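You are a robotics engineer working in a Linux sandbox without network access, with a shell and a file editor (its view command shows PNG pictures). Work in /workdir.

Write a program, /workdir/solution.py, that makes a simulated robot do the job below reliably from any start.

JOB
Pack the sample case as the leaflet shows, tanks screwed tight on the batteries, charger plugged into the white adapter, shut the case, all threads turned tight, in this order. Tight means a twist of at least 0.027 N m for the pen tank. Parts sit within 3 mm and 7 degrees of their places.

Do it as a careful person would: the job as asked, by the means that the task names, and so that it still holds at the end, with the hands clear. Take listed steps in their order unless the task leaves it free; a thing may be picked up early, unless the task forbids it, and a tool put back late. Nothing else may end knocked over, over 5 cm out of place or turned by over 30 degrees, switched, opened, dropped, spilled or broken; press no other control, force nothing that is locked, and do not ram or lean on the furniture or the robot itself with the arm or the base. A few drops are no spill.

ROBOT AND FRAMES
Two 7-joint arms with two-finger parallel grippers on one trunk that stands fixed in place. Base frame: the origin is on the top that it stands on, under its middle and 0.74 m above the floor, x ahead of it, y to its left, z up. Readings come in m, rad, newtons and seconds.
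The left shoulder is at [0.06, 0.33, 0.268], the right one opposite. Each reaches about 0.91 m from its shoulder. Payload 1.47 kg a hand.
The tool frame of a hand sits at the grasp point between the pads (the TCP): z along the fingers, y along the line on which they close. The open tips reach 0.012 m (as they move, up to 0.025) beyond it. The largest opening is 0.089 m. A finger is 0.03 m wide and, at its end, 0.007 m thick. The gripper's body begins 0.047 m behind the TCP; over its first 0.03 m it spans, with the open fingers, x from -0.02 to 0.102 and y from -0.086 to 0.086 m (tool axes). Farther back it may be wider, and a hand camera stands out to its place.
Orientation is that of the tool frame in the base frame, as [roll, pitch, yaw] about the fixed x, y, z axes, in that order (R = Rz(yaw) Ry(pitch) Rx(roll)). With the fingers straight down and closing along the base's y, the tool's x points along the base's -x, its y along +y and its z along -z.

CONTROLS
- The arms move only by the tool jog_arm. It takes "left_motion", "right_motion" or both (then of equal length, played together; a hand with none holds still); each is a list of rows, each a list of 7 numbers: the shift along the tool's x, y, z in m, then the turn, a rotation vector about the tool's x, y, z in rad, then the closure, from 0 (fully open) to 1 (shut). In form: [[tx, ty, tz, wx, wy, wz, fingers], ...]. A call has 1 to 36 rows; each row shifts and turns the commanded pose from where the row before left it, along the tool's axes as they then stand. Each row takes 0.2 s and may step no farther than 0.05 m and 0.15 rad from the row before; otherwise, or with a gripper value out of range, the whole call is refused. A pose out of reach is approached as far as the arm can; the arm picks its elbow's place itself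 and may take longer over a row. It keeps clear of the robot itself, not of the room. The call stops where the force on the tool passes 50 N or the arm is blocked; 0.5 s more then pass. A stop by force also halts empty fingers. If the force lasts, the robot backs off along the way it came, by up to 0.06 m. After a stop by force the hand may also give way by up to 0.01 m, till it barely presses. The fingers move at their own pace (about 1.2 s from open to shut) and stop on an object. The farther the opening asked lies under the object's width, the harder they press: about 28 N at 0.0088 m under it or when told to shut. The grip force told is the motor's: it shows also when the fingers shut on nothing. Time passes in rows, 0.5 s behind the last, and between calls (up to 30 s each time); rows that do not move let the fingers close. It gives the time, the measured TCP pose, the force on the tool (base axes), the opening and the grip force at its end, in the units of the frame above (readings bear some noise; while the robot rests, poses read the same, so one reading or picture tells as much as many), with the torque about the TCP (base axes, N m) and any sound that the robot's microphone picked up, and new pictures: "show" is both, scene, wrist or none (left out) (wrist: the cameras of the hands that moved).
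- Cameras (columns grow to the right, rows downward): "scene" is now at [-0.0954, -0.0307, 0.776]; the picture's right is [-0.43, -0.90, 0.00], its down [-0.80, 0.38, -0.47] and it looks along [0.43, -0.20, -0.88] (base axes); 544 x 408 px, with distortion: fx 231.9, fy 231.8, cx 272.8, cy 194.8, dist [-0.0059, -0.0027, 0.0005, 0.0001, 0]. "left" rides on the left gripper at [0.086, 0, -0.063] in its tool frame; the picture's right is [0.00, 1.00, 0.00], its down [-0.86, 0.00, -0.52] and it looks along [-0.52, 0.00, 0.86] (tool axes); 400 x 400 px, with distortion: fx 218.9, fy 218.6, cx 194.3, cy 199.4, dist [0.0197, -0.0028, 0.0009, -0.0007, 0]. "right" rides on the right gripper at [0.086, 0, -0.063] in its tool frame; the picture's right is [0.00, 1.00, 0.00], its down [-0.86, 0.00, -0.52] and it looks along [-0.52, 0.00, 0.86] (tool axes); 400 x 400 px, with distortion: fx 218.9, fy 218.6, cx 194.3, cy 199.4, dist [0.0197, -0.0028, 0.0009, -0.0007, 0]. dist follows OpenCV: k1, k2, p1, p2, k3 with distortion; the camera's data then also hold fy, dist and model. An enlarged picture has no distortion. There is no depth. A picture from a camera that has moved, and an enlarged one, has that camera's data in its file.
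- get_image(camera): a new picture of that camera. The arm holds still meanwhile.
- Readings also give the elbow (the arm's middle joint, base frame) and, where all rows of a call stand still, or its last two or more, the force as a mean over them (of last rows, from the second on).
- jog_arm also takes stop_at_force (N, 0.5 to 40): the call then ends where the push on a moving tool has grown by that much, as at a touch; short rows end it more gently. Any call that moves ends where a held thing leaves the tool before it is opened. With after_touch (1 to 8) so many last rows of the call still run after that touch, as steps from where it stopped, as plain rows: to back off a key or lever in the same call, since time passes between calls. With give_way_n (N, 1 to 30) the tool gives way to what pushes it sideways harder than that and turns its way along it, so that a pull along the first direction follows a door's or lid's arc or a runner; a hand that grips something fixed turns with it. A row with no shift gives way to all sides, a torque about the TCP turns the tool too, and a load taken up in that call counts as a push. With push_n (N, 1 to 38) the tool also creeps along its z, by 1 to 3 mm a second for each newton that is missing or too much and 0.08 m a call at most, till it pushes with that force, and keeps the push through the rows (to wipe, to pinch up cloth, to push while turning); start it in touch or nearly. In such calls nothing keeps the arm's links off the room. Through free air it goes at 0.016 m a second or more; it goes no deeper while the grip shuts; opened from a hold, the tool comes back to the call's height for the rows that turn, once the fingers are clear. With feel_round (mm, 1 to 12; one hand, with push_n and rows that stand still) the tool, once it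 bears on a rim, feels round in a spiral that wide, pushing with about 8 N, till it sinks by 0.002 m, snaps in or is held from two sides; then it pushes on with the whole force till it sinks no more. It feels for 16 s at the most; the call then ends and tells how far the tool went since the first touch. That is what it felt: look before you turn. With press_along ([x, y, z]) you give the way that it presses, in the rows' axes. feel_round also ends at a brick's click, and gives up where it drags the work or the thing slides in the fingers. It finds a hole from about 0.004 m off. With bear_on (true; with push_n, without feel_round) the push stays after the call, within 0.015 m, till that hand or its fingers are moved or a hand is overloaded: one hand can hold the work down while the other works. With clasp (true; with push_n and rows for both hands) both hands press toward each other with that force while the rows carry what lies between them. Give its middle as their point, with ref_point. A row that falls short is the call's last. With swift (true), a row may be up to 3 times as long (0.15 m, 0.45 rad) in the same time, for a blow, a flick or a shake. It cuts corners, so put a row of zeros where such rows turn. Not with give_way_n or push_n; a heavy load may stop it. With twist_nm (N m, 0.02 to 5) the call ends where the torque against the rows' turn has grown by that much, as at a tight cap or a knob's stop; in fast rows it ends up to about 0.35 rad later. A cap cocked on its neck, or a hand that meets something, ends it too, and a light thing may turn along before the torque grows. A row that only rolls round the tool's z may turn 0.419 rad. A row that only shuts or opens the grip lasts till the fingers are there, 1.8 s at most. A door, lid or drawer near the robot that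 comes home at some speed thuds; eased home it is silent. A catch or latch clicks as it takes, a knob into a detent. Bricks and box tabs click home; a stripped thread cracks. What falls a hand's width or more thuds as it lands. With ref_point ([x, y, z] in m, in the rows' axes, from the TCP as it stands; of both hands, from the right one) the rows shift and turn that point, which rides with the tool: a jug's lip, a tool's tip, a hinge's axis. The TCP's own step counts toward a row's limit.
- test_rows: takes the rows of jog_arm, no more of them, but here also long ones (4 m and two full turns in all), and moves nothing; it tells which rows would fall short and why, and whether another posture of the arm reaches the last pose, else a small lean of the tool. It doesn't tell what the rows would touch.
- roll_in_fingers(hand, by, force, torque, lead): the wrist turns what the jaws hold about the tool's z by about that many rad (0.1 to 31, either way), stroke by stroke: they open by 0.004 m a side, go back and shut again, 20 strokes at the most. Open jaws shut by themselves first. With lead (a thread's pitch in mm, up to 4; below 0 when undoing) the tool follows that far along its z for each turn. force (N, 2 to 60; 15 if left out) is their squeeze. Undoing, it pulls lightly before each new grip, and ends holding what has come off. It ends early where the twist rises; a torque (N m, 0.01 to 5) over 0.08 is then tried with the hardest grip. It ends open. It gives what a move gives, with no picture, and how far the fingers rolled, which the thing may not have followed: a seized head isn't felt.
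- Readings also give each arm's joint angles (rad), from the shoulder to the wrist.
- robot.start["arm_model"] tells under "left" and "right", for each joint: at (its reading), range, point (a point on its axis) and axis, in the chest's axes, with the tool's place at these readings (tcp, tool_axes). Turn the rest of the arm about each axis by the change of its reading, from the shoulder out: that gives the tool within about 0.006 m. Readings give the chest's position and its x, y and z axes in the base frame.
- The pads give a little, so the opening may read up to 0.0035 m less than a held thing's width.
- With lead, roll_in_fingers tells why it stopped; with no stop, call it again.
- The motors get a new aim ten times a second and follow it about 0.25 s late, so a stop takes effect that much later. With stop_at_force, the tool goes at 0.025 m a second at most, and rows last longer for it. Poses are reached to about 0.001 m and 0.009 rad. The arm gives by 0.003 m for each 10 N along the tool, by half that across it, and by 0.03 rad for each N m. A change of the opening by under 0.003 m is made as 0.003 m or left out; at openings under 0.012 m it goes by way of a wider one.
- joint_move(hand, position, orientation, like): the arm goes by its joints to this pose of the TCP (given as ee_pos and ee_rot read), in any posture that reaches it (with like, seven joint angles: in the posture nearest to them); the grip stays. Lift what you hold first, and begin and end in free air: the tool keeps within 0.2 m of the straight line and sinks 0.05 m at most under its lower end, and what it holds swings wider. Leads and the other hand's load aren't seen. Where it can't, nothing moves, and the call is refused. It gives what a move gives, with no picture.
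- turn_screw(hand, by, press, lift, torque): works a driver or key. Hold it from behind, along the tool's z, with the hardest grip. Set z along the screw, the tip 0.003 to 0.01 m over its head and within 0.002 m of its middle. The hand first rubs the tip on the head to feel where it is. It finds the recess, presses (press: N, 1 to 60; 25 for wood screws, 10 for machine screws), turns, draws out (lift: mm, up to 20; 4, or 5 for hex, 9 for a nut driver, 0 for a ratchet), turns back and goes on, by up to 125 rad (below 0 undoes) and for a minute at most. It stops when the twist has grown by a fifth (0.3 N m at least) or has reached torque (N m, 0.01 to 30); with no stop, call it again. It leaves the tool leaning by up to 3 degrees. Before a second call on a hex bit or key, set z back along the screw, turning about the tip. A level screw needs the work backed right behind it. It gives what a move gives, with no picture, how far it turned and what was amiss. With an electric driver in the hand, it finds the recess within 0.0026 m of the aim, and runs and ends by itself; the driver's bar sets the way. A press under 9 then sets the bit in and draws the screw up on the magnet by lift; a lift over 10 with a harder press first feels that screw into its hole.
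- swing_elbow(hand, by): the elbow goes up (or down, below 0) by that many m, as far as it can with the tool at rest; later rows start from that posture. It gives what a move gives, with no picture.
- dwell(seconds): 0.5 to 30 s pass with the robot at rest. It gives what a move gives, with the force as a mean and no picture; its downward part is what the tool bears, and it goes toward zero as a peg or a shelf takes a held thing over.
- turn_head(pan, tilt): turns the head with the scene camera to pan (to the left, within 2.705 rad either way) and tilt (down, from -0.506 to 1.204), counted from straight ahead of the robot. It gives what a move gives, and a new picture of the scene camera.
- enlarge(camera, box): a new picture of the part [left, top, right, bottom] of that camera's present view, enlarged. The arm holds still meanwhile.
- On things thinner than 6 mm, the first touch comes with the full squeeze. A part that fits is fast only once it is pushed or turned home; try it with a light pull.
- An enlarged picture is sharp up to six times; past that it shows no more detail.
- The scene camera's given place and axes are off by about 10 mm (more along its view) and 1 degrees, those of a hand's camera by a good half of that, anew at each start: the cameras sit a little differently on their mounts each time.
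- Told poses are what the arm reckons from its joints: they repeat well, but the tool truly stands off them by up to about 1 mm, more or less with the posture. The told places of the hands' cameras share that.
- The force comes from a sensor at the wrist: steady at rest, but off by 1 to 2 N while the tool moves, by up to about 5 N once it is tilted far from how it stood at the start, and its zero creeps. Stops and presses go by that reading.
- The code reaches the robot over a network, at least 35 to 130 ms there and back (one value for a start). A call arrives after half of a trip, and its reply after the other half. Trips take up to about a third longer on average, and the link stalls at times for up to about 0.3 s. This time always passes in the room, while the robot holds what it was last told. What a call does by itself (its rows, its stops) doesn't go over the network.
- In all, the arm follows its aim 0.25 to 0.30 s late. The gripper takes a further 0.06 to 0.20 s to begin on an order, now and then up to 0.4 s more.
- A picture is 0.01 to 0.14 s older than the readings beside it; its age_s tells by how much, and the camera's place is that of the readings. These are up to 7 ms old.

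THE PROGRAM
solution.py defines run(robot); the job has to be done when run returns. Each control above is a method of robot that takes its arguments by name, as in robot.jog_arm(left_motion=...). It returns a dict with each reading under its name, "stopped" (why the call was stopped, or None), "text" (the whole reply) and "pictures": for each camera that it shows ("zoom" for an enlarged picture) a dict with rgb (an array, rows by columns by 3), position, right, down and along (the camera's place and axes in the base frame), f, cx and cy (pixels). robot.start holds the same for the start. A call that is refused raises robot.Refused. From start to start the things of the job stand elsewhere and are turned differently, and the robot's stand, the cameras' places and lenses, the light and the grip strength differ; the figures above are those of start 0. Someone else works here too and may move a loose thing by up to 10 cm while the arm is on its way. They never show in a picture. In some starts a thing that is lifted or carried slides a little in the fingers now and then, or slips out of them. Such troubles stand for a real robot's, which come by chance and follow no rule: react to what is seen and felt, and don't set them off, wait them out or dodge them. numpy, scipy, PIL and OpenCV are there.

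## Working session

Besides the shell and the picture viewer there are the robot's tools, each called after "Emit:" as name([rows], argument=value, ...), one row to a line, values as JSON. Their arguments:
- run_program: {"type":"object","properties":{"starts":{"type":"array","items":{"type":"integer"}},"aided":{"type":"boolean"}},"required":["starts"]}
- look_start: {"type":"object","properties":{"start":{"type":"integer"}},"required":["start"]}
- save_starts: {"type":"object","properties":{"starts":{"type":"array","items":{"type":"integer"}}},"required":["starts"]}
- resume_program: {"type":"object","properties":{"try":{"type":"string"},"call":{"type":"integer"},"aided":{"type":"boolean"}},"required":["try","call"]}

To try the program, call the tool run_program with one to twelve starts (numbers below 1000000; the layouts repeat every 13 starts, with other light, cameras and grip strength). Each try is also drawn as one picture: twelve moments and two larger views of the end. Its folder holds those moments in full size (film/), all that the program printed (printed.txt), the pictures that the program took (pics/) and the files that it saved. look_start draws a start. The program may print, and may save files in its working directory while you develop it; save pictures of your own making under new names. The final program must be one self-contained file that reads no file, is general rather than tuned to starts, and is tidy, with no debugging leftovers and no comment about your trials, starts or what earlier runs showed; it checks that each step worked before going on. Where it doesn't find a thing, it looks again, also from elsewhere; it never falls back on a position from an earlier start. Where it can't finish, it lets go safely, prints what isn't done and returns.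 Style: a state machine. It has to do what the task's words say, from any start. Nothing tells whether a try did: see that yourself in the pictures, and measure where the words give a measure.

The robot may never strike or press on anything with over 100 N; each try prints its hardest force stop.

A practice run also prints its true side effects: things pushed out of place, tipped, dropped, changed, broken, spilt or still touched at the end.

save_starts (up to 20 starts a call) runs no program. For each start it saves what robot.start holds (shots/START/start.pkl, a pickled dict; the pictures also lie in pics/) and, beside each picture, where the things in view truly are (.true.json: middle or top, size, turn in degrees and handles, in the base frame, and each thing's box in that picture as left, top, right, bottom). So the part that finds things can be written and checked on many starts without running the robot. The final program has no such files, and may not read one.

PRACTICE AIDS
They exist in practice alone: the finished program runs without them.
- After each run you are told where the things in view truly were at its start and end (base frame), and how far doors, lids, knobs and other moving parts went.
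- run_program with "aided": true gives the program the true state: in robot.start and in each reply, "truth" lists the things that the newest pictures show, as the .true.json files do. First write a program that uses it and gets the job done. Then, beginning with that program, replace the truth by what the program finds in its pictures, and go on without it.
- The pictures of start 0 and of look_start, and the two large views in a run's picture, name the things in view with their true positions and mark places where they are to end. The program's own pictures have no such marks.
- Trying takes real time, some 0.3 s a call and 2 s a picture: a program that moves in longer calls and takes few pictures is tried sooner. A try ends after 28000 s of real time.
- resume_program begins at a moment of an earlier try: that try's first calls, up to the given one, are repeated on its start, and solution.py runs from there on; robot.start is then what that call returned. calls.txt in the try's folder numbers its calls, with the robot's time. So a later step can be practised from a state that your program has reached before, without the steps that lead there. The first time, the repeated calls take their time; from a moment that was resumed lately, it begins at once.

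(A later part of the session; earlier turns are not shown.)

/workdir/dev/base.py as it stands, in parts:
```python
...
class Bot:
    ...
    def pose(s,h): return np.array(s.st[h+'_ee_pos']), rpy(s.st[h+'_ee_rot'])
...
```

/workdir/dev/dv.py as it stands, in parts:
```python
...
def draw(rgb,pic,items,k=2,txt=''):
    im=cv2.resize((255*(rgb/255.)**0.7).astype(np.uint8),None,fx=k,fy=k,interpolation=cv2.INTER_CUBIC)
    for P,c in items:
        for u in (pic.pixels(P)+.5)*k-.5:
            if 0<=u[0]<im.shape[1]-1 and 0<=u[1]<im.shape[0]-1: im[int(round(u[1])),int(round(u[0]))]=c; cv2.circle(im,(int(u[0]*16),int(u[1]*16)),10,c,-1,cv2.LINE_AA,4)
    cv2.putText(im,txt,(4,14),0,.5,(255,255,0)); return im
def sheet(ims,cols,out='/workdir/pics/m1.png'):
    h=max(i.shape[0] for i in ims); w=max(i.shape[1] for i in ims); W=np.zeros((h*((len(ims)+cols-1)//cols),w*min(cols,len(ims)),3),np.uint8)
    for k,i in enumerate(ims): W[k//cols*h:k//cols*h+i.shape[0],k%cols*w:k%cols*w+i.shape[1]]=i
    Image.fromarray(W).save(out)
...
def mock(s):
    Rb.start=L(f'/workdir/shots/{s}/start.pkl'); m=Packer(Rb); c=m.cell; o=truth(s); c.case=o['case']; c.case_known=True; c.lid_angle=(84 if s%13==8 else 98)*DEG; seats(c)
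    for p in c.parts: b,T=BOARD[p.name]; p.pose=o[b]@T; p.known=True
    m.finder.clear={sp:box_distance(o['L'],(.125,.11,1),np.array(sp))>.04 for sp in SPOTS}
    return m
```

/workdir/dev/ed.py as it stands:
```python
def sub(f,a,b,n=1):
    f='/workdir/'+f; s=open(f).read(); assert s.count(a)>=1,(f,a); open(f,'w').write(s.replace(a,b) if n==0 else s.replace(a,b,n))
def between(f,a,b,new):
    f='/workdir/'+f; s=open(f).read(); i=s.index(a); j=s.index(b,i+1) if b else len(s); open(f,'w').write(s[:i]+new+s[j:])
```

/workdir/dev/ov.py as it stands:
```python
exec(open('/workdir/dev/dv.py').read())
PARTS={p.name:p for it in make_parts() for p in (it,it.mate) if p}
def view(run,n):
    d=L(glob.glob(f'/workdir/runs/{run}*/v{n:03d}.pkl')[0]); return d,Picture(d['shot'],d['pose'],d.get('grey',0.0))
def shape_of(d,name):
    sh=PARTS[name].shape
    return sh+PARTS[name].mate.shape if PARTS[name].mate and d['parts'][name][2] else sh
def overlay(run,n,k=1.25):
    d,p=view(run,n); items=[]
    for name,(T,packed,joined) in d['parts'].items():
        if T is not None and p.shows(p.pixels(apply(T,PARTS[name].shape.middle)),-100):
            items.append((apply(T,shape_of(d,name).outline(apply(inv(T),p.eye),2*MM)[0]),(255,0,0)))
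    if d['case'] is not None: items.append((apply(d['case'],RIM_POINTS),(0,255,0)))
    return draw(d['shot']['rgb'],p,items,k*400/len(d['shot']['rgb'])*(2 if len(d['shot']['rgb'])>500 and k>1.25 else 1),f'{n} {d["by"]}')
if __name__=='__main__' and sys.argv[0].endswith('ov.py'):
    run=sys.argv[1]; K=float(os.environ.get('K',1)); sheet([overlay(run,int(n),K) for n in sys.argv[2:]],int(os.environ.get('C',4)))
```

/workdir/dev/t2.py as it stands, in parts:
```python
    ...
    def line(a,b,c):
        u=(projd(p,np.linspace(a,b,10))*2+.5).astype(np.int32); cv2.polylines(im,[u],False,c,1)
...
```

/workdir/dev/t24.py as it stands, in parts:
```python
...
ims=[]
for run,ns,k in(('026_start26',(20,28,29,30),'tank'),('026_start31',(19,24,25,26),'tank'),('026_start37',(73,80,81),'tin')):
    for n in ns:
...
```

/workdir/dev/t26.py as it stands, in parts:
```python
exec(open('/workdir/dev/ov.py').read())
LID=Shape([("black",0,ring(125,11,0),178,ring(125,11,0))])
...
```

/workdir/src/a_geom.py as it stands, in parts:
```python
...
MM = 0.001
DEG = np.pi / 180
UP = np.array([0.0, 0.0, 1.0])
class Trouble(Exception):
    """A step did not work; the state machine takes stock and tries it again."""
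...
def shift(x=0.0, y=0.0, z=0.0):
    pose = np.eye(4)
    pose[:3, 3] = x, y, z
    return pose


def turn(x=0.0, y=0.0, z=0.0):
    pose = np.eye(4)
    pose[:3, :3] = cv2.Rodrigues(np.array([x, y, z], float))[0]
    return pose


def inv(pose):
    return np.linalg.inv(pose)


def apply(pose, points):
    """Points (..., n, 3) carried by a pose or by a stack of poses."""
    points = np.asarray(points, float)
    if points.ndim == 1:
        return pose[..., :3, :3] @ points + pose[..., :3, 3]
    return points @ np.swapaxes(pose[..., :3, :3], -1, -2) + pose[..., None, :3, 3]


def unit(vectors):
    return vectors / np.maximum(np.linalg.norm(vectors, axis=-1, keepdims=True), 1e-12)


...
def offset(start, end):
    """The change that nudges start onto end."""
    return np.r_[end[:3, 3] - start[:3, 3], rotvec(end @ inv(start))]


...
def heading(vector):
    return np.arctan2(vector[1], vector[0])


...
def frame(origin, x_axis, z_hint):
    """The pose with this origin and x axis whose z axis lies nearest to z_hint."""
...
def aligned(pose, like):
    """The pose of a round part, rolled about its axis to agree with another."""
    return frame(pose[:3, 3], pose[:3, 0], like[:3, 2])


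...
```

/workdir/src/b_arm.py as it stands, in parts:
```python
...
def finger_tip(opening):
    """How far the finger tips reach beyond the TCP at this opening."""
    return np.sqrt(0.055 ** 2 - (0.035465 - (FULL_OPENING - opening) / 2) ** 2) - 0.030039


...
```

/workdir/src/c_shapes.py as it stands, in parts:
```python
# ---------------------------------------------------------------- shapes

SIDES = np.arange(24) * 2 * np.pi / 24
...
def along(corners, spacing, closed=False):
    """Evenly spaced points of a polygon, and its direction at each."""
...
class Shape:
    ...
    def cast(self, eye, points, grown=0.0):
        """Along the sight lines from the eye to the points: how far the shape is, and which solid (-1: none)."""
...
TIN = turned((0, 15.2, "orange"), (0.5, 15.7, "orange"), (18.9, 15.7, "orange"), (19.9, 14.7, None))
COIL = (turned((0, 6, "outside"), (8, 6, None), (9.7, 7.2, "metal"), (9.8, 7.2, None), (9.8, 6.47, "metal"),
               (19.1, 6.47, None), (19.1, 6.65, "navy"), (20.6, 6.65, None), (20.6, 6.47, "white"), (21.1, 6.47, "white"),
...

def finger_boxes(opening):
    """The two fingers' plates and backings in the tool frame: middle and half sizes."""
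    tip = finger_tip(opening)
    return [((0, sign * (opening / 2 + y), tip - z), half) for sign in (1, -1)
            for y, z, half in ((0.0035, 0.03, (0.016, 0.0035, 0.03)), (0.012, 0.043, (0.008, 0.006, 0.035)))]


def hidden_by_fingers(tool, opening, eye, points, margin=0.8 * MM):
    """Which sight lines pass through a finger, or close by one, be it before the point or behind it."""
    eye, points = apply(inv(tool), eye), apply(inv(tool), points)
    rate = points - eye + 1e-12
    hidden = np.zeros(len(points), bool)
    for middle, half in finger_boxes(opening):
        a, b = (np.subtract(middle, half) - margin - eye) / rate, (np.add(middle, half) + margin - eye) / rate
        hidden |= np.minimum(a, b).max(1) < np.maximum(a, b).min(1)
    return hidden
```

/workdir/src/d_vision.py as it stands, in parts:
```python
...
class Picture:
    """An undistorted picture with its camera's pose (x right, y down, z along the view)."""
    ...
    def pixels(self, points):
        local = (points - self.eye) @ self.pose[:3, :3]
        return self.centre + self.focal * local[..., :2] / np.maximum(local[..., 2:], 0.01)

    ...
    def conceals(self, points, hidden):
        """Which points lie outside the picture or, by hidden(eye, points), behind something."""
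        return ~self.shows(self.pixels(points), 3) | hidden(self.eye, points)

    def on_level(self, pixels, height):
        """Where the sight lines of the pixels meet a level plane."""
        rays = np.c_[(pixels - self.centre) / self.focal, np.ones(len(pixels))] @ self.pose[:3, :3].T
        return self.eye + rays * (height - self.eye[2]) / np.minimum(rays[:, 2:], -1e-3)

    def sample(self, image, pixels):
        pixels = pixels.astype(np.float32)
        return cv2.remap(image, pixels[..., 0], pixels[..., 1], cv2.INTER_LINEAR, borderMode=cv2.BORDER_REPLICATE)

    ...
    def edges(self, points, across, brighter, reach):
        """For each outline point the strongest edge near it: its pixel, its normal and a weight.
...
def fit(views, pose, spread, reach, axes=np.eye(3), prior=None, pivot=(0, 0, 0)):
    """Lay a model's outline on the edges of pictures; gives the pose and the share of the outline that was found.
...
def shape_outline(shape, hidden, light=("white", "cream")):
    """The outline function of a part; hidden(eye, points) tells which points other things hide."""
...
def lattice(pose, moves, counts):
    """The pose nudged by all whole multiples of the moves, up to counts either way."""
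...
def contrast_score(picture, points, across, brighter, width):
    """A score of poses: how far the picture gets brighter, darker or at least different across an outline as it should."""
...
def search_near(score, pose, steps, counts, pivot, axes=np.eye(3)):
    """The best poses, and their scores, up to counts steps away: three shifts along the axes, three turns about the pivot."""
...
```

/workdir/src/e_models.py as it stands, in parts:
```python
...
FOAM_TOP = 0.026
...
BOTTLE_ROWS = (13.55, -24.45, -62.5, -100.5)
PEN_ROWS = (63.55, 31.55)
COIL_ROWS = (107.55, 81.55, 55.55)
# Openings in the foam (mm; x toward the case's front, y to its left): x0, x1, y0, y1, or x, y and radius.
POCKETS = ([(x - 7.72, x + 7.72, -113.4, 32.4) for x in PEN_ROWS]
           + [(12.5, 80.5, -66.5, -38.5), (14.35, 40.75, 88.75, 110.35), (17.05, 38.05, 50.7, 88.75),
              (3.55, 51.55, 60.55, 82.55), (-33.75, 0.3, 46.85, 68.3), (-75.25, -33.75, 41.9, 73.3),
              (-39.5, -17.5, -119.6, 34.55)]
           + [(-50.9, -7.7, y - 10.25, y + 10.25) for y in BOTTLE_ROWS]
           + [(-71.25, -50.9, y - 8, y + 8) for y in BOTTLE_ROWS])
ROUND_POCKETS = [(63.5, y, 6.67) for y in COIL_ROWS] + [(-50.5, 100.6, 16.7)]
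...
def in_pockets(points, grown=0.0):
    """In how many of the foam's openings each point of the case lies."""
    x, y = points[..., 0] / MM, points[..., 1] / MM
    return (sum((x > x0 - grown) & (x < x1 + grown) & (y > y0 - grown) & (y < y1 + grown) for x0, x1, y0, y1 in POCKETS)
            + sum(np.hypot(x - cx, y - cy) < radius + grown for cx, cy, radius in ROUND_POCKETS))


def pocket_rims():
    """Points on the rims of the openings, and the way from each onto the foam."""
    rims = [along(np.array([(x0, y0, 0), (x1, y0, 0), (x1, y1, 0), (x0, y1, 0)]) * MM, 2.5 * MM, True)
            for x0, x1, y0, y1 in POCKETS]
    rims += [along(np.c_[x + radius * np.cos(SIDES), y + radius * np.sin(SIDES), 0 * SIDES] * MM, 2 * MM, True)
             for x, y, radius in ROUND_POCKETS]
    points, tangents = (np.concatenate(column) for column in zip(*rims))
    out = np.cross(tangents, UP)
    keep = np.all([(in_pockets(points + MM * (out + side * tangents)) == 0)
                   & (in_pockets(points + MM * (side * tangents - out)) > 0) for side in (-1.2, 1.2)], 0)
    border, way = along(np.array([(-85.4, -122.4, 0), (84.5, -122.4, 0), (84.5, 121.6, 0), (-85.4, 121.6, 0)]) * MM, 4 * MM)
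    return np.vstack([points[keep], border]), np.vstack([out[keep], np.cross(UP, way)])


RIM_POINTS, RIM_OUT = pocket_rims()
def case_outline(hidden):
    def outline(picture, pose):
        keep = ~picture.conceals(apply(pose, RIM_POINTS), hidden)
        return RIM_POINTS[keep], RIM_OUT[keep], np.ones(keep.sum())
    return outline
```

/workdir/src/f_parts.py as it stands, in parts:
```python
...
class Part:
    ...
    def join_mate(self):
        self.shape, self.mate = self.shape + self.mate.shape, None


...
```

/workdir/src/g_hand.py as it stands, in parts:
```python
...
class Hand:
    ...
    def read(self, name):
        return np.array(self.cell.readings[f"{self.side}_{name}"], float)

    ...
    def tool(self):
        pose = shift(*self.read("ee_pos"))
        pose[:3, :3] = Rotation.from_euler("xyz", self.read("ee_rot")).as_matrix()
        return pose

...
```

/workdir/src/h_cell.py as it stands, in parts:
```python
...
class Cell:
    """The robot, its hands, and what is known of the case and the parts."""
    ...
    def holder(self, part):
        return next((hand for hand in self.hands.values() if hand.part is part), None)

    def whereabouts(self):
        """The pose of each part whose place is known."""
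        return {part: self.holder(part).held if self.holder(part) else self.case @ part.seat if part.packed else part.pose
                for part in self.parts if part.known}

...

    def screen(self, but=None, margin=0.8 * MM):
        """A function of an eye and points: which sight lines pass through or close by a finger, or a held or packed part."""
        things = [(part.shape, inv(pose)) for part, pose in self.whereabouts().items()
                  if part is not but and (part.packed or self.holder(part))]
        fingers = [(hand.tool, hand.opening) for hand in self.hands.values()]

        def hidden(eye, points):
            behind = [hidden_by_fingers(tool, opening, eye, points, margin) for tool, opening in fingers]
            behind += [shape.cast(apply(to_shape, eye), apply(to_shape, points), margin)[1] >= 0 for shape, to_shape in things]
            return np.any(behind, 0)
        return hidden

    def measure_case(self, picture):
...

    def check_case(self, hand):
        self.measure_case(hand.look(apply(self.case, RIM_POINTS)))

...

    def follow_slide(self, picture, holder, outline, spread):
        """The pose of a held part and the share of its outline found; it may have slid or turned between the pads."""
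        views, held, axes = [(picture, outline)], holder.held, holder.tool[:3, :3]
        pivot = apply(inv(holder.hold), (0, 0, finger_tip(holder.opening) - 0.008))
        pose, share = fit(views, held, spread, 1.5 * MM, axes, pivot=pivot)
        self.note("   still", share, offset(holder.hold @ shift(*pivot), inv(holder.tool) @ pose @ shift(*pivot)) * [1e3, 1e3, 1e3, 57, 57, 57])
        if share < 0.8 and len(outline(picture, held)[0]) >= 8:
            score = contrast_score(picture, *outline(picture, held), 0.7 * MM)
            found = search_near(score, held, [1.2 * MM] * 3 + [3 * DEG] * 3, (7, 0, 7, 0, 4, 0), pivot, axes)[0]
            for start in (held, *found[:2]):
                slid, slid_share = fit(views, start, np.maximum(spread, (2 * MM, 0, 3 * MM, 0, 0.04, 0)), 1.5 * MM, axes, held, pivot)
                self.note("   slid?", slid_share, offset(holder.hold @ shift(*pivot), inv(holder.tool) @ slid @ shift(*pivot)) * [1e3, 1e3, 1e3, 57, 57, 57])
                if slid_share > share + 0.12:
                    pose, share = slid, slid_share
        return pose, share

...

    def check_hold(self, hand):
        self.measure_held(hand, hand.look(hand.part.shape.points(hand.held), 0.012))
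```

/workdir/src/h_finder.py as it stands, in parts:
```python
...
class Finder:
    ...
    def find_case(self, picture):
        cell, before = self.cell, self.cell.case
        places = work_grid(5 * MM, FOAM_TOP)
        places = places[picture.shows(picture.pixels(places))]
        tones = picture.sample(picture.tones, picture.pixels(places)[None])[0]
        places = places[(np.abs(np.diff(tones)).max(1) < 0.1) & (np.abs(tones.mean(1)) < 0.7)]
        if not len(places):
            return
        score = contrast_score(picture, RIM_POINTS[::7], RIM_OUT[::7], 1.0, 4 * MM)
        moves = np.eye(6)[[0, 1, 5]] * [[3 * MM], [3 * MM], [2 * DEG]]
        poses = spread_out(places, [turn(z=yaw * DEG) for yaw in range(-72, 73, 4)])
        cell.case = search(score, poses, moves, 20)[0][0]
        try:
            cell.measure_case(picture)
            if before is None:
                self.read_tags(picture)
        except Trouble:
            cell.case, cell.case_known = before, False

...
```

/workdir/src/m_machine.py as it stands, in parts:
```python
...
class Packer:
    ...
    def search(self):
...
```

```bash
cd /workdir && python3 dev/t23.py 024 025 026 2>&1 | grep -v " tin " | tail -30 | cut -c1-170
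```

```text
/024_start3 29 tank 2 l check_hold moved [2.6 0.4 4.5] dtilt -0 down [0.  0.8 0.5]
/024_start3 37 purple battery r joined_pose moved [ 1.3  0.5 -1.9] dtilt 4 down [-0.9 -0.   0.4]
/025_start3 53 yellow bottle r grasp moved [-0.6 -0.2  2.5] dtilt -4 down [-0.5  0.   0.9]
/025_start3 67 brown bottle r overview moved [-0.6 -0.2  2. ] dtilt -6 down [-0.5 -0.   0.9]
026_start26 15 white battery r grasp moved [-5.8  0.5 -2.5] dtilt 0 down [-0.9  0.   0.5]
026_start26 77 brown bottle r grasp moved [ 0.5 -0.   1.9] dtilt 0 down [-0.5  0.   0.9]
026_start27 47 white adapter l grasp moved [-0.7  0.6  1.8] dtilt -0 down [0.6 0.  0.8]
026_start28 16 tank 1 l check_hold moved [2.  0.3 0.9] dtilt 0 down [-0.   0.8  0.6]
026_start28 44 white adapter l grasp moved [-1.3 -0.3  2.6] dtilt 1 down [0.5 0.  0.9]
026_start29 46 charger l grasp moved [ 1.9 -0.4 -0.6] dtilt -0 down [0.6 0.  0.8]
026_start29 87 coil 2 l check_hold moved [-1.  -0.1 -1.8] dtilt -0 down [ 0. -0.  1.]
026_start32 40 car adapter r grasp moved [ 2.   0.2 -0.2] dtilt 0 down [-0.4 -0.   0.9]
026_start32 55 red bottle r grasp moved [-0.1  0.6  2.1] dtilt -3 down [-0.5  0.   0.9]
026_start32 96 coil 3 l grasp moved [-1.3  0.2  1.3] dtilt -0 down [-0. -0.  1.]
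026_start34 44 white adapter l grasp moved [-0.4 -0.3  1.9] dtilt -0 down [0.6 0.  0.8]
026_start34 46 charger l grasp moved [-1.9 -0.2  2.1] dtilt 3 down [0.6 0.  0.8]
026_start37 25 tank 2 r grasp moved [-1.2 -0.   1.5] dtilt 2 down [-0.9  0.   0.5]
026_start37 44 white adapter l grasp moved [-0.7  0.5  1.7] dtilt 2 down [ 0.6 -0.   0.8]
026_start38 34 purple battery r joined_pose moved [-1.  -0.1  2.4] dtilt -0 down [-0.4 -0.   0.9]
192 holds
```

```bash
cd /workdir && cat > dev/t28.py <<'E'
exec(open('/workdir/dev/ov.py').read())
ims=[]
for run,n in (('026_start38',80),('026_start31',92),('026_start29',85),('026_start32',92)):
    d,p=view(run,n); tool,op,name,hold=d['hands'][d['side']]; T=tool@hold
    e=apply(inv(T),p.eye); f=unit(e*(0,1,1)); s=np.cross((1,0,0),f)
    X=np.arange(-2,25,.1); A=np.radians(np.arange(-75,75,1.0))
    P=(X[:,None,None]*np.array([1,0,0])+6.4*(np.cos(A)[None,:,None]*f+np.sin(A)[None,:,None]*s))*MM
    im=p.sample(d['shot']['rgb'],p.pixels(apply(T,P.reshape(-1,3))).reshape(len(X),len(A),2))
    im=cv2.resize((255*(im/255.)**.6).astype(np.uint8),None,fx=1.5,fy=2)
    for x in range(0,24,2): y=int((x+2)*20); cv2.line(im,(0,y),(12,y),(255,255,0)); cv2.putText(im,str(x),(14,y+4),0,.4,(255,255,0))
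    ims.append(im)
sheet(ims,4)
E
python3 dev/t28.py
```

```text
(no output)
```

View /workdir/pics/m1.png

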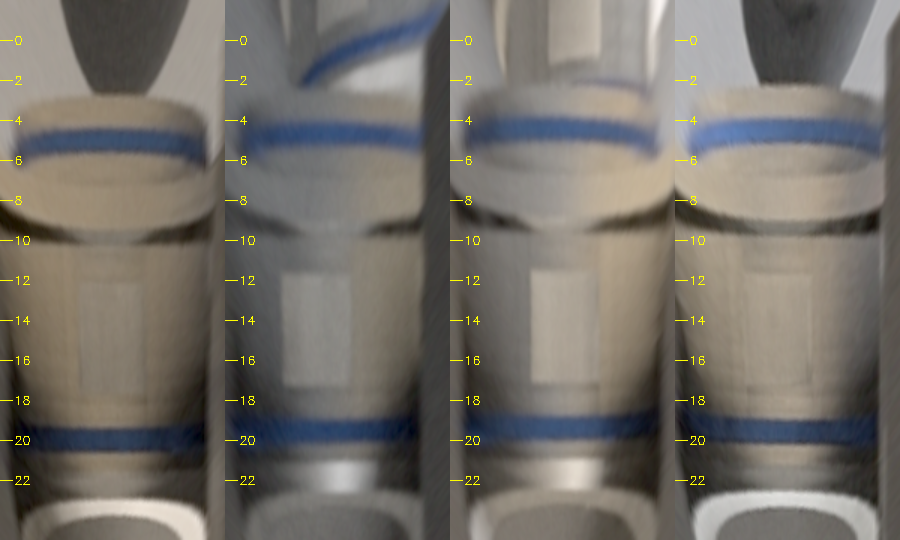

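```bash
cd /workdir && cat > dev/t29.py <<'E'
exec(open('/workdir/dev/ov.py').read())
def cell_of(d):
    m=mock(0); c=m.cell; c.case=d['case']
    for s,(tool,op,name,hold) in d['hands'].items():
        h=c.hands[s]; c.readings[s+'_ee_pos']=tool[:3,3]; c.readings[s+'_ee_rot']=Rotation.from_matrix(tool[:3,:3]).as_euler('xyz'); c.readings[s+'_grip_width']=op; h.hold=hold
        h.part=next((p for p in c.parts if p.name==name),None)
    for p in list(c.items):
        if p.mate and d['parts'][p.name][2]: p.join_mate()
    for p in c.parts:
        T,p.packed,_=d['parts'][p.name]; p.known=T is not None; p.pose=T
        if p.packed: p.seat=inv(c.case)@T
    return c
def views(run,by):
    for f in sorted(glob.glob(f'/workdir/runs/{run}*/v*.pkl')):
        d=L(f)
        if d['by'] in by: yield f.split('/')[-2][-2:],d,Picture(d['shot'],d['pose'],d['grey'])
if sys.argv[0].endswith('t29.py'):
  ims=[]; Cell.note=lambda *a:0; R=[]
  for s,d,p in views('026',('check_case',)):
    c=cell_of(d); before=c.case; o=case_outline(c.screen(margin=2*MM)); P=o(p,c.case)[0]
    T,share=fit([(p,o)],c.case,[0.01,0.01,0.001,0.003,0.003,0.1],2*MM)
    R.append((share,len(P),s,d['n'],d['hands'][d['side']][2],d,p,P,np.linalg.norm(offset(before,T)[:3])*1e3))
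  R.sort(key=lambda r:r[0]); print([(round(r[0],2),)+r[1:5]+(round(r[8],1),) for r in R[:16]],len(R),np.median([r[0] for r in R]))
  seen=set()
  for r in R:
    if (r[2],r[4]) not in seen and len(ims)<4: seen.add((r[2],r[4])); ims.append(draw(r[5]['shot']['rgb'],r[6],[(apply(r[5]['case'],r[7]),(0,255,0))],.85,str(r[2:5])))
  sheet(ims,4)
E
python3 dev/t29.py
```

```text
[(np.float64(0.67), 71, '27', 77, 'tin', np.float64(0.7)), (np.float64(0.7), 63, '37', 76, 'tin', np.float64(0.8)), (np.float64(0.7), 73, '27', 79, 'tin', np.float64(1.4)), (np.float64(0.7), 71, '27', 81, 'tin', np.float64(2.3)), (np.float64(0.7), 73, '27', 83, 'tin', np.float64(1.7)), (np.float64(0.71), 67, '27', 85, 'tin', np.float64(1.7)), (np.float64(0.71), 58, '37', 78, 'tin', np.float64(1.1)), (np.float64(0.72), 67, '37', 82, 'tin', np.float64(0.6)), (np.float64(0.73), 65, '37', 74, 'tin', np.float64(0.6)), (np.float64(0.77), 367, '28', 20, 'white battery', np.float64(0.0)), (np.float64(0.78), 276, '34', 54, 'red bottle', np.float64(0.0)), (np.float64(0.78), 320, '28', 34, 'purple battery', np.float64(0.0)), (np.float64(0.78), 117, '37', 69, 'brown bottle', np.float64(0.2)), (np.float64(0.79), 281, '34', 58, 'red bottle', np.float64(0.0)), (np.float64(0.8), 283, '34', 62, 'red bottle', np.float64(0.1)), (np.float64(0.8), 285, '34', 60, 'red bottle', np.float64(0.0))] 112 0.9831890489931843
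```

View /workdir/pics/m1.png

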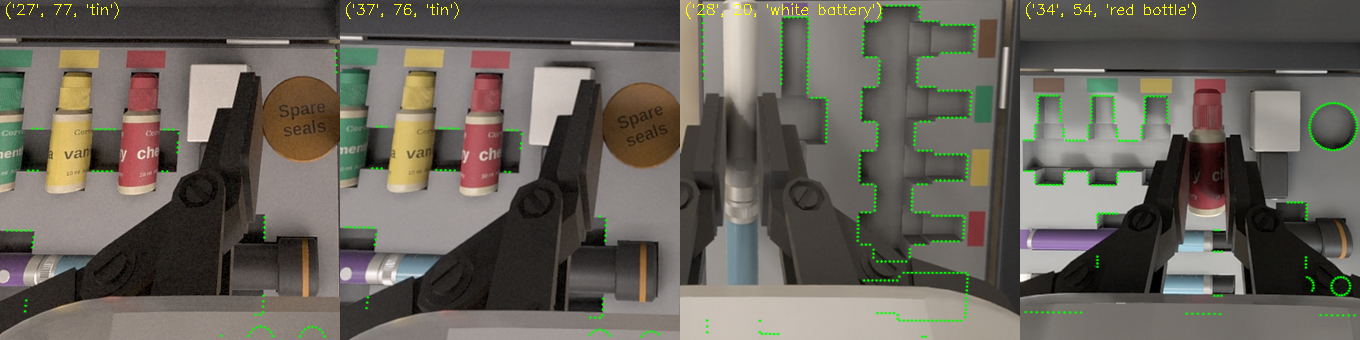

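```bash
cd /workdir && python3 - <<'E'
import sys; sys.path.insert(0,'dev')
from ed import *
between('src/c_shapes.py',"def finger_boxes","# ----------------" if False else None,'''def finger_boxes(opening):
    """The two fingers' plates, backings and knuckles, and the palm, in the tool frame: middle and half sizes."""
    half, tip = opening / 2, finger_tip(opening)
    side = [(half + 0.0035, tip - 0.03, (0.016, 0.0035, 0.03)), (half + 0.012, tip - 0.043, (0.008, 0.006, 0.035)),
            (half + 0.018, tip - 0.05, (0.012, 0.008, 0.018)), (0.03 + 0.8 * half, -0.042, (0.012, 0.018, 0.016))]
    return [((0, sign * y, z), size) for y, z, size in side for sign in (1, -1)] + [((0, 0, -0.06), (0.03, 0.12, 0.025))]


def hidden_by_fingers(tool, opening, eye, points, margin=0.8 * MM):
    """Which sight lines pass through a finger, or close by one, be it before the point or behind it."""
    eye, points = apply(inv(tool), eye), apply(inv(tool), points)
    rate = points - eye + 1e-12
    hidden = np.zeros(len(points), bool)
    for middle, half in finger_boxes(opening):
        a, b = (np.subtract(middle, half) - margin - eye) / rate, (np.add(middle, half) + margin - eye) / rate
        hidden |= np.minimum(a, b).max(1).clip(0) < np.maximum(a, b).min(1)
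    return hidden


''')
E
cat > dev/t30.py <<'E'
__name__='x'; exec(open('/workdir/dev/t29.py').read())
ims=[]
for run,n in (('026_start27',77),('026_start28',20),('026_start34',54),('026_start29',7),('026_start31',48),('026_start32',83)):
    d,p=view(run,n); N=len(d['shot']['rgb']); g=np.stack(np.meshgrid(np.arange(0,N,N/60),np.arange(0,N,N/60)),-1).reshape(-1,2)
    P=p.eye+.2*np.c_[(g-p.centre)/p.focal,np.ones(len(g))]@p.pose[:3,:3].T
    ims.append(draw(d['shot']['rgb'],p,[(P[hidden_by_fingers(d['tool'],d['opening'],p.eye,P,2*MM)],(255,0,0))],340/N,str(n)))
for run,n in (('026_start34',54),('026_start29',7)):
  d,p=view(run,n)
  for X,Y in ((np.arange(-92,-62,.15),np.arange(30,-125,-.15)),):
    P=np.stack(np.broadcast_arrays(X[::-1,None],Y[None],0.),-1)*MM
    im=p.sample(d['shot']['rgb'],p.pixels(apply(d['case'],P.reshape(-1,3))).reshape(len(X),len(Y),2))
sheet(ims,3)
E
python3 dev/t30.py
```

```text
(no output)
```

View /workdir/pics/m1.png

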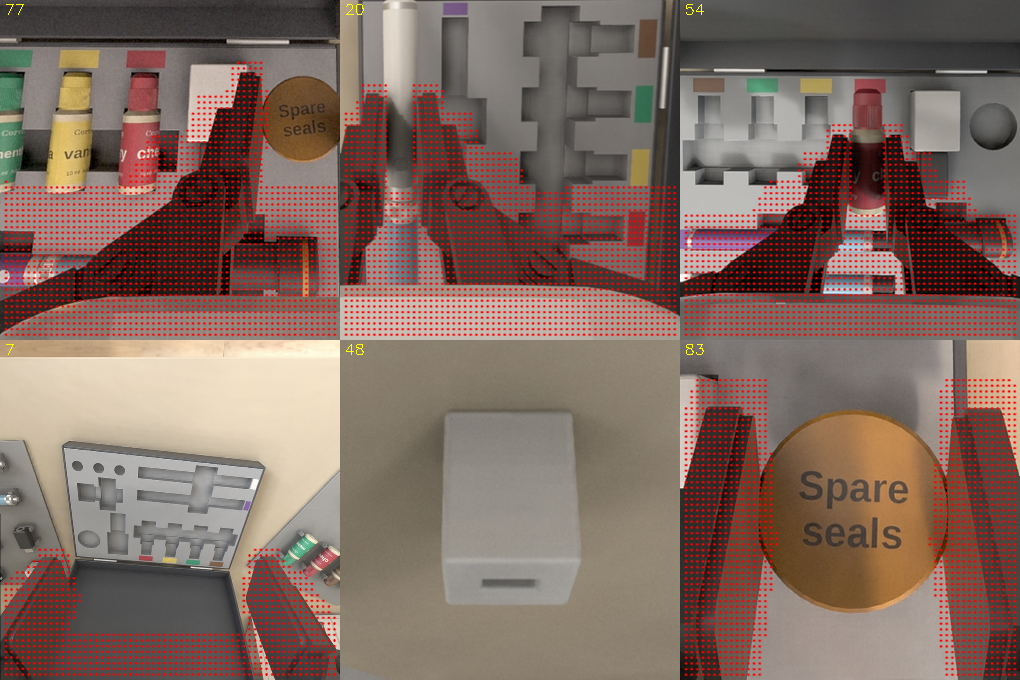

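```bash
cd /workdir && python3 - <<'E'
import sys; sys.path.insert(0,'dev')
from ed import *
sub('src/c_shapes.py',"((0, 0, -0.06), (0.03, 0.12, 0.025))","((0, 0, -0.065), (0.022, 0.12, 0.019))")
sub('src/c_shapes.py',"(half + 0.018, tip - 0.05, (0.012, 0.008, 0.018)), (0.03 + 0.8 * half, -0.042, (0.012, 0.018, 0.016))","(half + 0.014, tip - 0.05, (0.012, 0.008, 0.018)), (0.026 + 0.8 * half, -0.045, (0.012, 0.018, 0.013))")
sub('dev/t30.py',",('026_start31',48),('026_start32',83))",")")
sub('dev/t30.py',"sheet(ims,3)","sheet(ims,4)")
E
python3 dev/t30.py; cat > dev/t31.py <<'E'
__name__='x'; exec(open('/workdir/dev/t29.py').read())
R={}
for s,d,p in views('026',('check_case',)):
    if d['hands'][d['side']][2] not in('white battery','purple battery','red bottle'): continue
    c=cell_of(d); hid=c.screen(margin=2*MM); c.measure_case(p)
    for name,(x,y,hx,hy) in {'b%d'%k:(-78.6,y,4,8) for k,y in enumerate(BOTTLE_ROWS)}.items().__or__({'p%d'%k:(x,-118.2,7,3) for k,x in enumerate(PEN_ROWS)}.items()):
        for ax,sg in itertools.product((0,1),(1,-1)):
            o=np.eye(3)[ax]*sg; t=np.eye(3)[1-ax]; P=(np.array([x,y,0])+o*(hx,hy)[ax]+np.linspace(-1.5,1.5,5)[:,None]*t)*MM; W=apply(c.case,P)
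            if p.conceals(W,hid).any(): continue
            px,nn,w=p.edges(W,np.tile(c.case[:3,:3]@o,(5,1)),np.zeros(5),2.2*MM*p.focal/np.linalg.norm(W[0]-p.eye))
            Q=apply(inv(c.case),p.on_level(px,c.case[2,3]))*1e3
            if w.min()>.3: R.setdefault((name[0],ax,sg),[]).append(Q[:,ax].mean()-(x,y)[ax])
for k in sorted(R): print(k,len(R[k]),np.percentile(R[k],[20,50,80]).round(2))
E
python3 dev/t31.py
```

```text
('b', 0, -1) 123 [-5.3  -5.15 -5.01]
('b', 0, 1) 128 [4.81 4.9  4.99]
('p', 0, -1) 13 [-7.12 -7.04 -6.93]
('p', 0, 1) 2 [6.96 7.03 7.1 ]
('p', 1, -1) 4 [-3.66 -3.44 -3.28]
('p', 1, 1) 1 [3.55 3.55 3.55]
```

View /workdir/pics/m1.png

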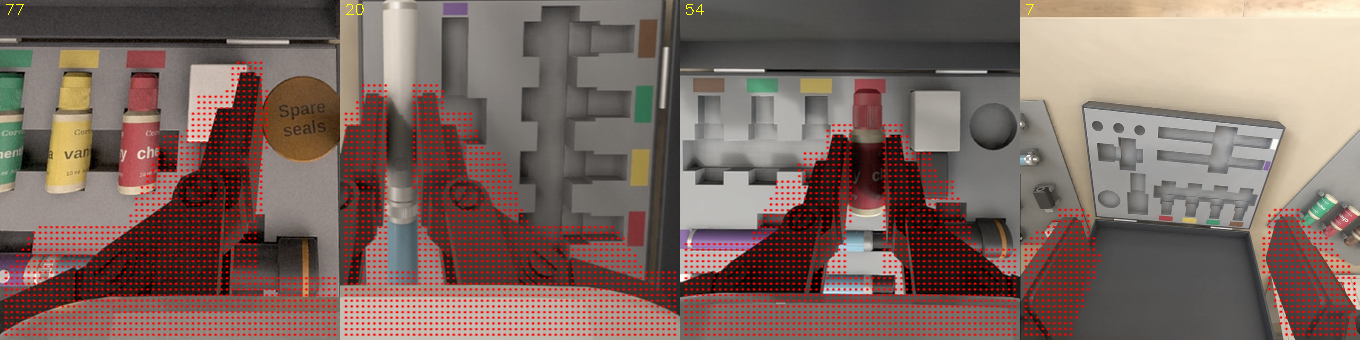

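```bash
cd /workdir && sed -i 's/(-78.6,y,4,8)/(-78.6,y,5,10.5)/' dev/t31.py && python3 dev/t31.py | grep "'b', 1"; python3 - <<'E'
import sys; sys.path.insert(0,'dev')
from ed import *
between('src/e_models.py',"def pocket_rims",None,'''def rectangle(x0, x1, y0, y1):
    return along(np.array([(x0, y0, 0), (x1, y0, 0), (x1, y1, 0), (x0, y1, 0)]) * MM, 2.5 * MM, True)


def foam_edges():
    """Points on the edges that the foam shows, the way from each onto the foam, and 1 where that is the brighter side."""
    rims = [rectangle(*pocket) for pocket in POCKETS]
    rims += [along(np.c_[x + radius * np.cos(SIDES), y + radius * np.sin(SIDES), 0 * SIDES] * MM, 2 * MM, True)
             for x, y, radius in ROUND_POCKETS]
    points, tangents = (np.concatenate(column) for column in zip(*rims))
    out = np.cross(tangents, UP)
    keep = np.all([(in_pockets(points + MM * (out + side * tangents)) == 0)
                   & (in_pockets(points + MM * (side * tangents - out)) > 0) for side in (-1.2, 1.2)], 0)
    border, way = along(np.array([(-85.4, -122.4, 0), (84.5, -122.4, 0), (84.5, 121.6, 0), (-85.4, 121.6, 0)]) * MM, 4 * MM)
    edges = [(points[keep], tangents[keep], 1), (border, -way, 1)]
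    edges += [(*rectangle(BOTTLE_TAG_X - 5, BOTTLE_TAG_X + 5, y - 10.5, y + 10.5), 0) for y in BOTTLE_ROWS]
    return (np.vstack([points for points, _, _ in edges]), np.cross(np.vstack([way for _, way, _ in edges]), UP),
            np.concatenate([np.full(len(points), brighter) for points, _, brighter in edges]))


FOAM_POINTS, FOAM_ACROSS, FOAM_BRIGHTER = foam_edges()


def case_outline(hidden):
    def outline(picture, pose):
        keep = ~picture.conceals(apply(pose, FOAM_POINTS), hidden)
        return FOAM_POINTS[keep], FOAM_ACROSS[keep], FOAM_BRIGHTER[keep]
    return outline


''')
sub('src/e_models.py',"COIL_ROWS = (107.55, 81.55, 55.55)\n","COIL_ROWS = (107.55, 81.55, 55.55)\nBOTTLE_TAG_X, PEN_TAG_Y = -78.7, -118.2\n")
sub('src/h_cell.py',"RIM_POINTS","FOAM_POINTS")
sub('src/h_finder.py',"RIM_POINTS[::7], RIM_OUT[::7], 1.0,","FOAM_POINTS[::7], FOAM_ACROSS[::7], FOAM_BRIGHTER[::7],")
sub('dev/ov.py',"RIM_POINTS","FOAM_POINTS")
E
python3 dev/t29.py | sed 's/np.float64//g'
```

```text
('b', 1, -1) 131 [-11.24 -11.1  -10.98]
('b', 1, 1) 124 [10.87 10.98 11.05]
[((0.41), 100, '27', 85, 'tin', (2.7)), ((0.58), 103, '27', 81, 'tin', (1.9)), ((0.6), 105, '27', 83, 'tin', (1.7)), ((0.81), 134, '38', 69, 'brown bottle', (0.6)), ((0.81), 123, '32', 73, 'brown bottle', (0.6)), ((0.83), 93, '26', 82, 'tin', (0.6)), ((0.86), 124, '32', 76, 'brown bottle', (0.2)), ((0.86), 123, '32', 70, 'brown bottle', (0.4)), ((0.87), 169, '37', 69, 'brown bottle', (0.2)), ((0.88), 162, '26', 77, 'brown bottle', (0.5)), ((0.88), 151, '29', 69, 'brown bottle', (0.4)), ((0.89), 222, '32', 65, 'green bottle', (0.0)), ((0.89), 154, '31', 71, 'brown bottle', (0.3)), ((0.89), 191, '38', 64, 'green bottle', (0.1)), ((0.89), 232, '29', 64, 'green bottle', (0.1)), ((0.89), 183, '32', 86, 'coil 1',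 (0.1))] 112 0.9456704715784618
```

```bash
cd /workdir && python3 - <<'E'
import sys; sys.path.insert(0,'dev')
from ed import *
sub('src/e_models.py',"y - 10.5, y + 10.5","y - 11.05, y + 11.05")
between('src/h_cell.py',"    def screen","    def check_case",'''    def screen(self, but=None, margin=0.8 * MM, depth=np.inf):
        """A function of an eye and points: which sight lines meet a finger, or a held or packed part.

        A part up to the given depth behind a point counts too, as it spoils the contrast there.
        """
        things = [(part.shape, inv(pose)) for part, pose in self.whereabouts().items()
                  if part is not but and (part.packed or self.holder(part))]
        fingers = [(hand.tool, hand.opening) for hand in self.hands.values()]

        def hidden(eye, points):
            reach = np.linalg.norm(points - eye, axis=1) + depth
            behind = [hidden_by_fingers(tool, opening, eye, points, margin) for tool, opening in fingers]
            behind += [shape.cast(apply(to_shape, eye), apply(to_shape, points), margin)[0] < reach
                       for shape, to_shape in things]
            return np.any(behind, 0)
        return hidden

    def measure_case(self, picture):
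        outline = case_outline(self.screen(margin=2 * MM))
        level = shift(*self.case[:2, 3], FOAM_TOP) @ turn(z=heading(self.case[:3, 0]))
        moves, case, share = np.eye(6)[[0, 1, 5]] * [[2 * MM], [2 * MM], [DEG]], level, 0.0
        if len(outline(picture, level)[0]) > 40:
            score = contrast_score(picture, *outline(picture, level), 1.5 * MM)
            start = search(score, lattice(level, moves, (5, 5, 3)), moves)[0][0]
            case, share = fit([(picture, outline)], start, [0.01, 0.01, 0.001, 0.003, 0.003, 0.1], 2 * MM)
        unmoved = self.case_known and np.abs(offset(level, case) / ([2.5 * MM] * 3 + [DEG] * 3)).max() < 1
        self.note("case", share, offset(level, case) * [1e3, 1e3, 1e3, 57, 57, 57])
        self.case_known = share > (0.55 if unmoved else 0.75)
        if not self.case_known:
            raise Trouble("the case is not where it was")
        self.case = case

''')
E
cat > dev/t32.py <<'E'
__name__='x'; exec(open('/workdir/dev/t29.py').read())
R=[];first={}
for s,d,p in views('026',('check_case',)):
    c=cell_of(d); log=[]; c.note=lambda *a: log.append(a)
    try: c.measure_case(p)
    except Trouble: pass
    f=first.setdefault((s,d['side']),c.case); n=d['hands'][d['side']][2]; seat=apply(PARTS[n].seat,(0,0,0)) if PARTS[n].seat is not None else np.array([-.03,-.03,0])
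    R.append((round(log[0][1],2),s,d['n'],d['side'][0],n,(apply(inv(f),apply(c.case,seat))-seat)*1e3))
np.set_printoptions(precision=1)
for r in sorted(R,key=lambda r:r[0])[:4]: print(*r)
for r in R:
    if r[4] in('tin',) or np.linalg.norm(r[5][:2])>1.: print(*r)
E
python3 dev/t32.py
```

```text
0.94 32 91 r coil 2 [ 0.  -0.2  0.1]
0.95 29 79 r coil 1 [-0.2  0.4  0.7]
0.95 32 86 r coil 1 [ 0.4 -0.4  0.6]
0.96 26 89 r coil 1 [0.1 0.6 0.1]
1.0 26 82 l tin [0.4 0.4 0.1]
1.0 26 84 l tin [0.  0.  0.2]
1.0 27 77 l tin [ 0.3 -0.1  0.2]
0.99 27 79 l tin [ 0.3 -0.1  0.2]
1.0 27 81 l tin [ 0.2 -0.3  0.1]
1.0 27 83 l tin [-0.2  0.   0.1]
1.0 27 85 l tin [ 0.2 -0.3 -0. ]
1.0 29 74 l tin [ 0.3 -0.1  0.1]
1.0 31 41 r car adapter [ 0.9 -0.4 -0. ]
0.98 31 76 l tin [ 0.3 -0.3  0.2]
0.99 32 81 l tin [-0.8  0.   0. ]
1.0 37 74 l tin [0.1 0.  0.1]
1.0 37 76 l tin [ 0.2  0.1 -0.1]
1.0 37 78 l tin [-0.1  0.2 -0.4]
1.0 37 82 l tin [-0.   0.  -0.3]
1.0 38 74 l tin [ 0.2 -0.2  0. ]
```

```bash
cd /workdir && python3 - <<'E'
import sys; sys.path.insert(0,'dev')
from ed import *
between('src/h_cell.py',"    def follow_slide","    def check_hold",'''    def follow_slide(self, picture, holder, outline, axes, spread, counts):
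        """The pose of a held part and the share of its outline found; it may have slid or turned by up to counts steps."""
        views, held = [(picture, outline)], holder.held
        pivot = apply(inv(holder.hold), (0, 0, finger_tip(holder.opening) - 0.008))
        pose, share = fit(views, held, spread, 1.5 * MM, axes, pivot=pivot)
        self.note("   still", share, offset(holder.hold @ shift(*pivot), inv(holder.tool) @ pose @ shift(*pivot)) * [1e3, 1e3, 1e3, 57, 57, 57])
        if share < 0.8 and len(outline(picture, held)[0]) >= 8:
            steps = np.array([1.2 * MM] * 3 + [3 * DEG] * 3)
            score = contrast_score(picture, *outline(picture, held), 0.7 * MM)
            for start in (held, *search_near(score, held, steps, counts, pivot, axes)[0][:2]):
                slid, slid_share = fit(views, start, np.maximum(spread, steps * counts / 4), 1.5 * MM, axes, held, pivot)
                if slid_share > max(share + 0.12, 0.55):
                    pose, share = slid, slid_share
                    self.note("   slid", slid_share, offset(holder.hold @ shift(*pivot), inv(holder.tool) @ slid @ shift(*pivot)) * [1e3, 1e3, 1e3, 57, 57, 57])
        return pose, share

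    def measure_held(self, hand, picture):
        """Find how a part lies in the camera's own hand, across the line of sight; edges from pad to pad show a slide."""
        shape, between_pads = hand.part.shape, hand.tool[:3, 1]
        outline = shape_outline(shape, self.screen(hand.part, depth=0), ("cream",))

        def crosswise(picture, pose):
            points, across, brighter = outline(picture, pose)
            keep = np.abs(across @ hand.hold[1, :3]) < 0.75
            return points[keep], across[keep], brighter[keep]

        sight = apply(hand.held, shape.middle) - picture.eye
        axes = frame((0, 0, 0), np.cross(between_pads, sight), sight)[:3, :3]
        pose, share = self.follow_slide(picture, hand, crosswise, axes, [MM, 0.1 * MM, 0.01 * MM, 0.001, 0.002, 0.001],
                                        (7, 0, 0, 0, 0, 0))
        pose, whole = fit([(picture, outline)], pose, [0.01 * MM, 0.3 * MM, 0.01 * MM, 0.005, 0.0002, 0.005], MM, axes,
                          pivot=shape.middle)
        self.note("held", hand.part.name, share, whole, offset(hand.hold @ shift(*shape.middle), inv(hand.tool) @ pose @ shift(*shape.middle)) * [1e3, 1e3, 1e3, 57, 57, 57])
        if max(share, whole) > 0.45:
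            hand.hold = inv(hand.tool) @ pose

    def sight(self, picture, holder):
        """The pose of a part in the other hand, whose place the two arms do not reckon quite alike."""
        outline = shape_outline(holder.part.shape, self.screen(holder.part), ())
        pose, share = self.follow_slide(picture, holder, outline, holder.tool[:3, :3], [MM] * 3 + [0.01, 0.02, 0.01],
                                        (7, 0, 7, 0, 4, 0))
        self.note("sight", holder.part.name, share, offset(holder.held, pose) * [1e3, 1e3, 1e3, 57, 57, 57])
        if share < 0.45:
            raise Trouble(f"the {holder.part.name} is not made out from the other hand")
        return aligned(pose, holder.held) if holder.part.is_round else pose

''')
sub('src/c_shapes.py','(0, 6, "outside"), (8, 6, None)','(0, 4.6, "outside"), (8, 4.6, None)')
E
cat > dev/t33.py <<'E'
__name__='x'; exec(open('/workdir/dev/t29.py').read())
KEY={'tank':'tank','battery':'battery','car':'car','charger':'charger','white adapter':'mains','bottle':'bottle','tin':'tin','coil':'coil'}
R={}; last={}; np.set_printoptions(precision=1,suppress=True)
for s,d,p in views(sys.argv[1],('check_hold',)):
    n=d['hands'][d['side']][2]
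    c=cell_of(d); h=c.hands[d['side']]; key=(s,n,d['side'],h.part.mate is None)
    if key in last: h.hold=last[key]
    log=[]; c.note=lambda *a: log.append(a); h0=h.held; c.measure_held(h,p); last[key]=h.hold
    k=[kk for kk in KEY if kk in n][0]; mid=h.part.shape.middle if k not in('battery','charger') else PARTS[n].shape.middle
    t=min([t for t in d['truth'] if KEY[k] in t['name']],key=lambda t:np.linalg.norm(apply(h.held,mid)-t['centre']),default=None)
    if t is None: continue
    f=unit(h.tool[:3,0]*(1,1,0)); e=lambda T:(apply(T,mid)-t['centre'])@f*1e3
    L_=log[-1]; R.setdefault(k+d['side'][0],[]).append((L_[2],L_[3],e(h0),e(h.held)))
    if any(l[0]=='   slid' for l in log) or L_[2]<.55: print(s,d['n'],n,'%.2f %.2f'%L_[2:4],L_[4],'err %.1f -> %.1f'%(e(h0),e(h.held)))
for k,v in R.items(): v=np.array(v); print(k,len(v),'share',np.percentile(v[:,0],[5,50])*100,'err before',v[:,2].mean().round(1),v[:,2].std().round(2),'after',v[:,3].mean().round(1),v[:,3].std().round(2))
E
python3 dev/t33.py 026
```

```text
26 15 white battery 0.57 0.63 [-4.   0.3 -5.6  0.  -0.2 -0. ] err 5.1 -> -1.7
26 25 white battery 0.86 0.89 [-1.3 -0.2 -1.3  0.   0.1 -0. ] err 1.0 -> -0.7
26 52 white adapter 0.36 0.29 [ 1.4 -0.   1.4  0.2  0.  -0.3] err 12.6 -> 12.6
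28 44 white adapter 0.29 0.28 [-0.   0.  -0.  -0.1 -0.   0.1] err 2.5 -> 2.5
28 50 charger 0.54 0.67 [-1.   0.1 -0.8  0.   0.2  0.2] err 1.5 -> 0.2
29 21 white battery 0.70 0.79 [-1.4 -0.5 -1.2 -0.1 -0.1  0.2] err 1.3 -> -0.4
29 88 coil 2 0.75 0.77 [-0.9  0.  -0.8 -0.1 -0.1 -0. ] err 0.0 -> -0.9
30 40 car adapter 0.51 0.49 [ 0.5 -0.1  0.7  0.1  0.1 -0.2] err -0.3 -> 0.5
31 52 charger 0.38 0.64 [-0.6  0.1 -0.5  0.1 -0.   0.1] err -0.0 -> -0.8
31 53 charger 0.54 0.70 [-0.1 -0.  -0.1  0.1  0.2  0.1] err -1.1 -> -1.3
32 51 charger 0.55 0.73 [-0.8  0.2 -0.6 -0.1 -0.  -0. ] err -0.0 -> -0.9
32 56 red bottle 0.49 0.55 [ 0.7  0.3  0.6  0.2 -0.2 -0.3] err -1.0 -> -0.1
32 57 red bottle 0.40 0.49 [ 0.3 -0.3  0.3 -0.  -0.1 -0. ] err -0.2 -> 0.2
32 77 brown bottle 0.50 0.47 [ 0.9  0.1  0.9  0.1 -0.2 -0.2] err -1.1 -> 0.2
33 29 purple battery 0.39 0.51 [-0.6 -0.3 -0.8 -0.2  0.   0.4] err -0.5 -> -1.5
33 31 purple battery 0.37 0.51 [ 0.   0.   0.  -0.   0.   0.1] err -2.2 -> -2.2
33 35 purple battery 0.40 0.50 [ 0.   0.   0.  -0.   0.1  0. ] err -2.2 -> -2.1
33 39 purple battery 0.77 0.86 [-1.4 -0.8 -1.2 -0.1 -0.   0.3] err 1.3 -> -0.5
34 21 white battery 0.77 0.94 [-1.3  0.9 -0.9 -0.2 -0.2  0.5] err 1.6 -> 0.0
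38 35 purple battery 0.41 0.50 [-0.8 -0.6 -0.7  0.1 -0.  -0.1] err 1.3 -> 0.3
38 36 purple battery 0.46 0.63 [ 0.1 -0.2  0.1 -0.2  0.   0.4] err -0.2 -> -0.1
38 50 charger 0.51 0.73 [-0.4 -0.  -0.5  0.   0.3 -0. ] err 0.4 -> -0.3
38 70 brown bottle 0.45 0.46 [-0.2  0.  -0.1 -0.  -0.1  0. ] err -0.2 -> -0.4
38 71 brown bottle 0.50 0.50 [ 0.4  0.1  0.3  0.  -0.1 -0.1] err -0.2 -> 0.3
tankr 24 share [77.  89.9] err before -0.2 0.55 after -0.3 0.38
tankl 50 share [ 91.6 100. ] err before -0.0 0.49 after 0.0 0.45
batteryr 98 share [54.3 76.4] err before -0.1 0.93 after -0.3 0.58
carr 22 share [57.3 83.3] err before -0.7 0.59 after -0.8 0.6
white adapterl 11 share [32.3 61.9] err before 2.3 3.3 after 2.3 3.3
chargerl 16 share [47.6 66.2] err before -0.4 0.6 after -0.7 0.48
bottler 61 share [49.7 89.7] err before -0.4 0.48 after -0.3 0.46
tinl 10 share [64.5 89.2] err before -0.5 0.48 after -0.5 0.46
coilr 18 share [77.6 83.1] err before -0.2 0.42 after -0.3 0.44
coill 16 share [70.  80.5] err before -0.1 0.79 after -0.2 0.81
chargerr 2 share [54.4 58.2] err before 0.6 0.82 after 0.1 0.12
carl 2 share [88.5 89.9] err before -0.4 0.31 after -0.5 0.21
```

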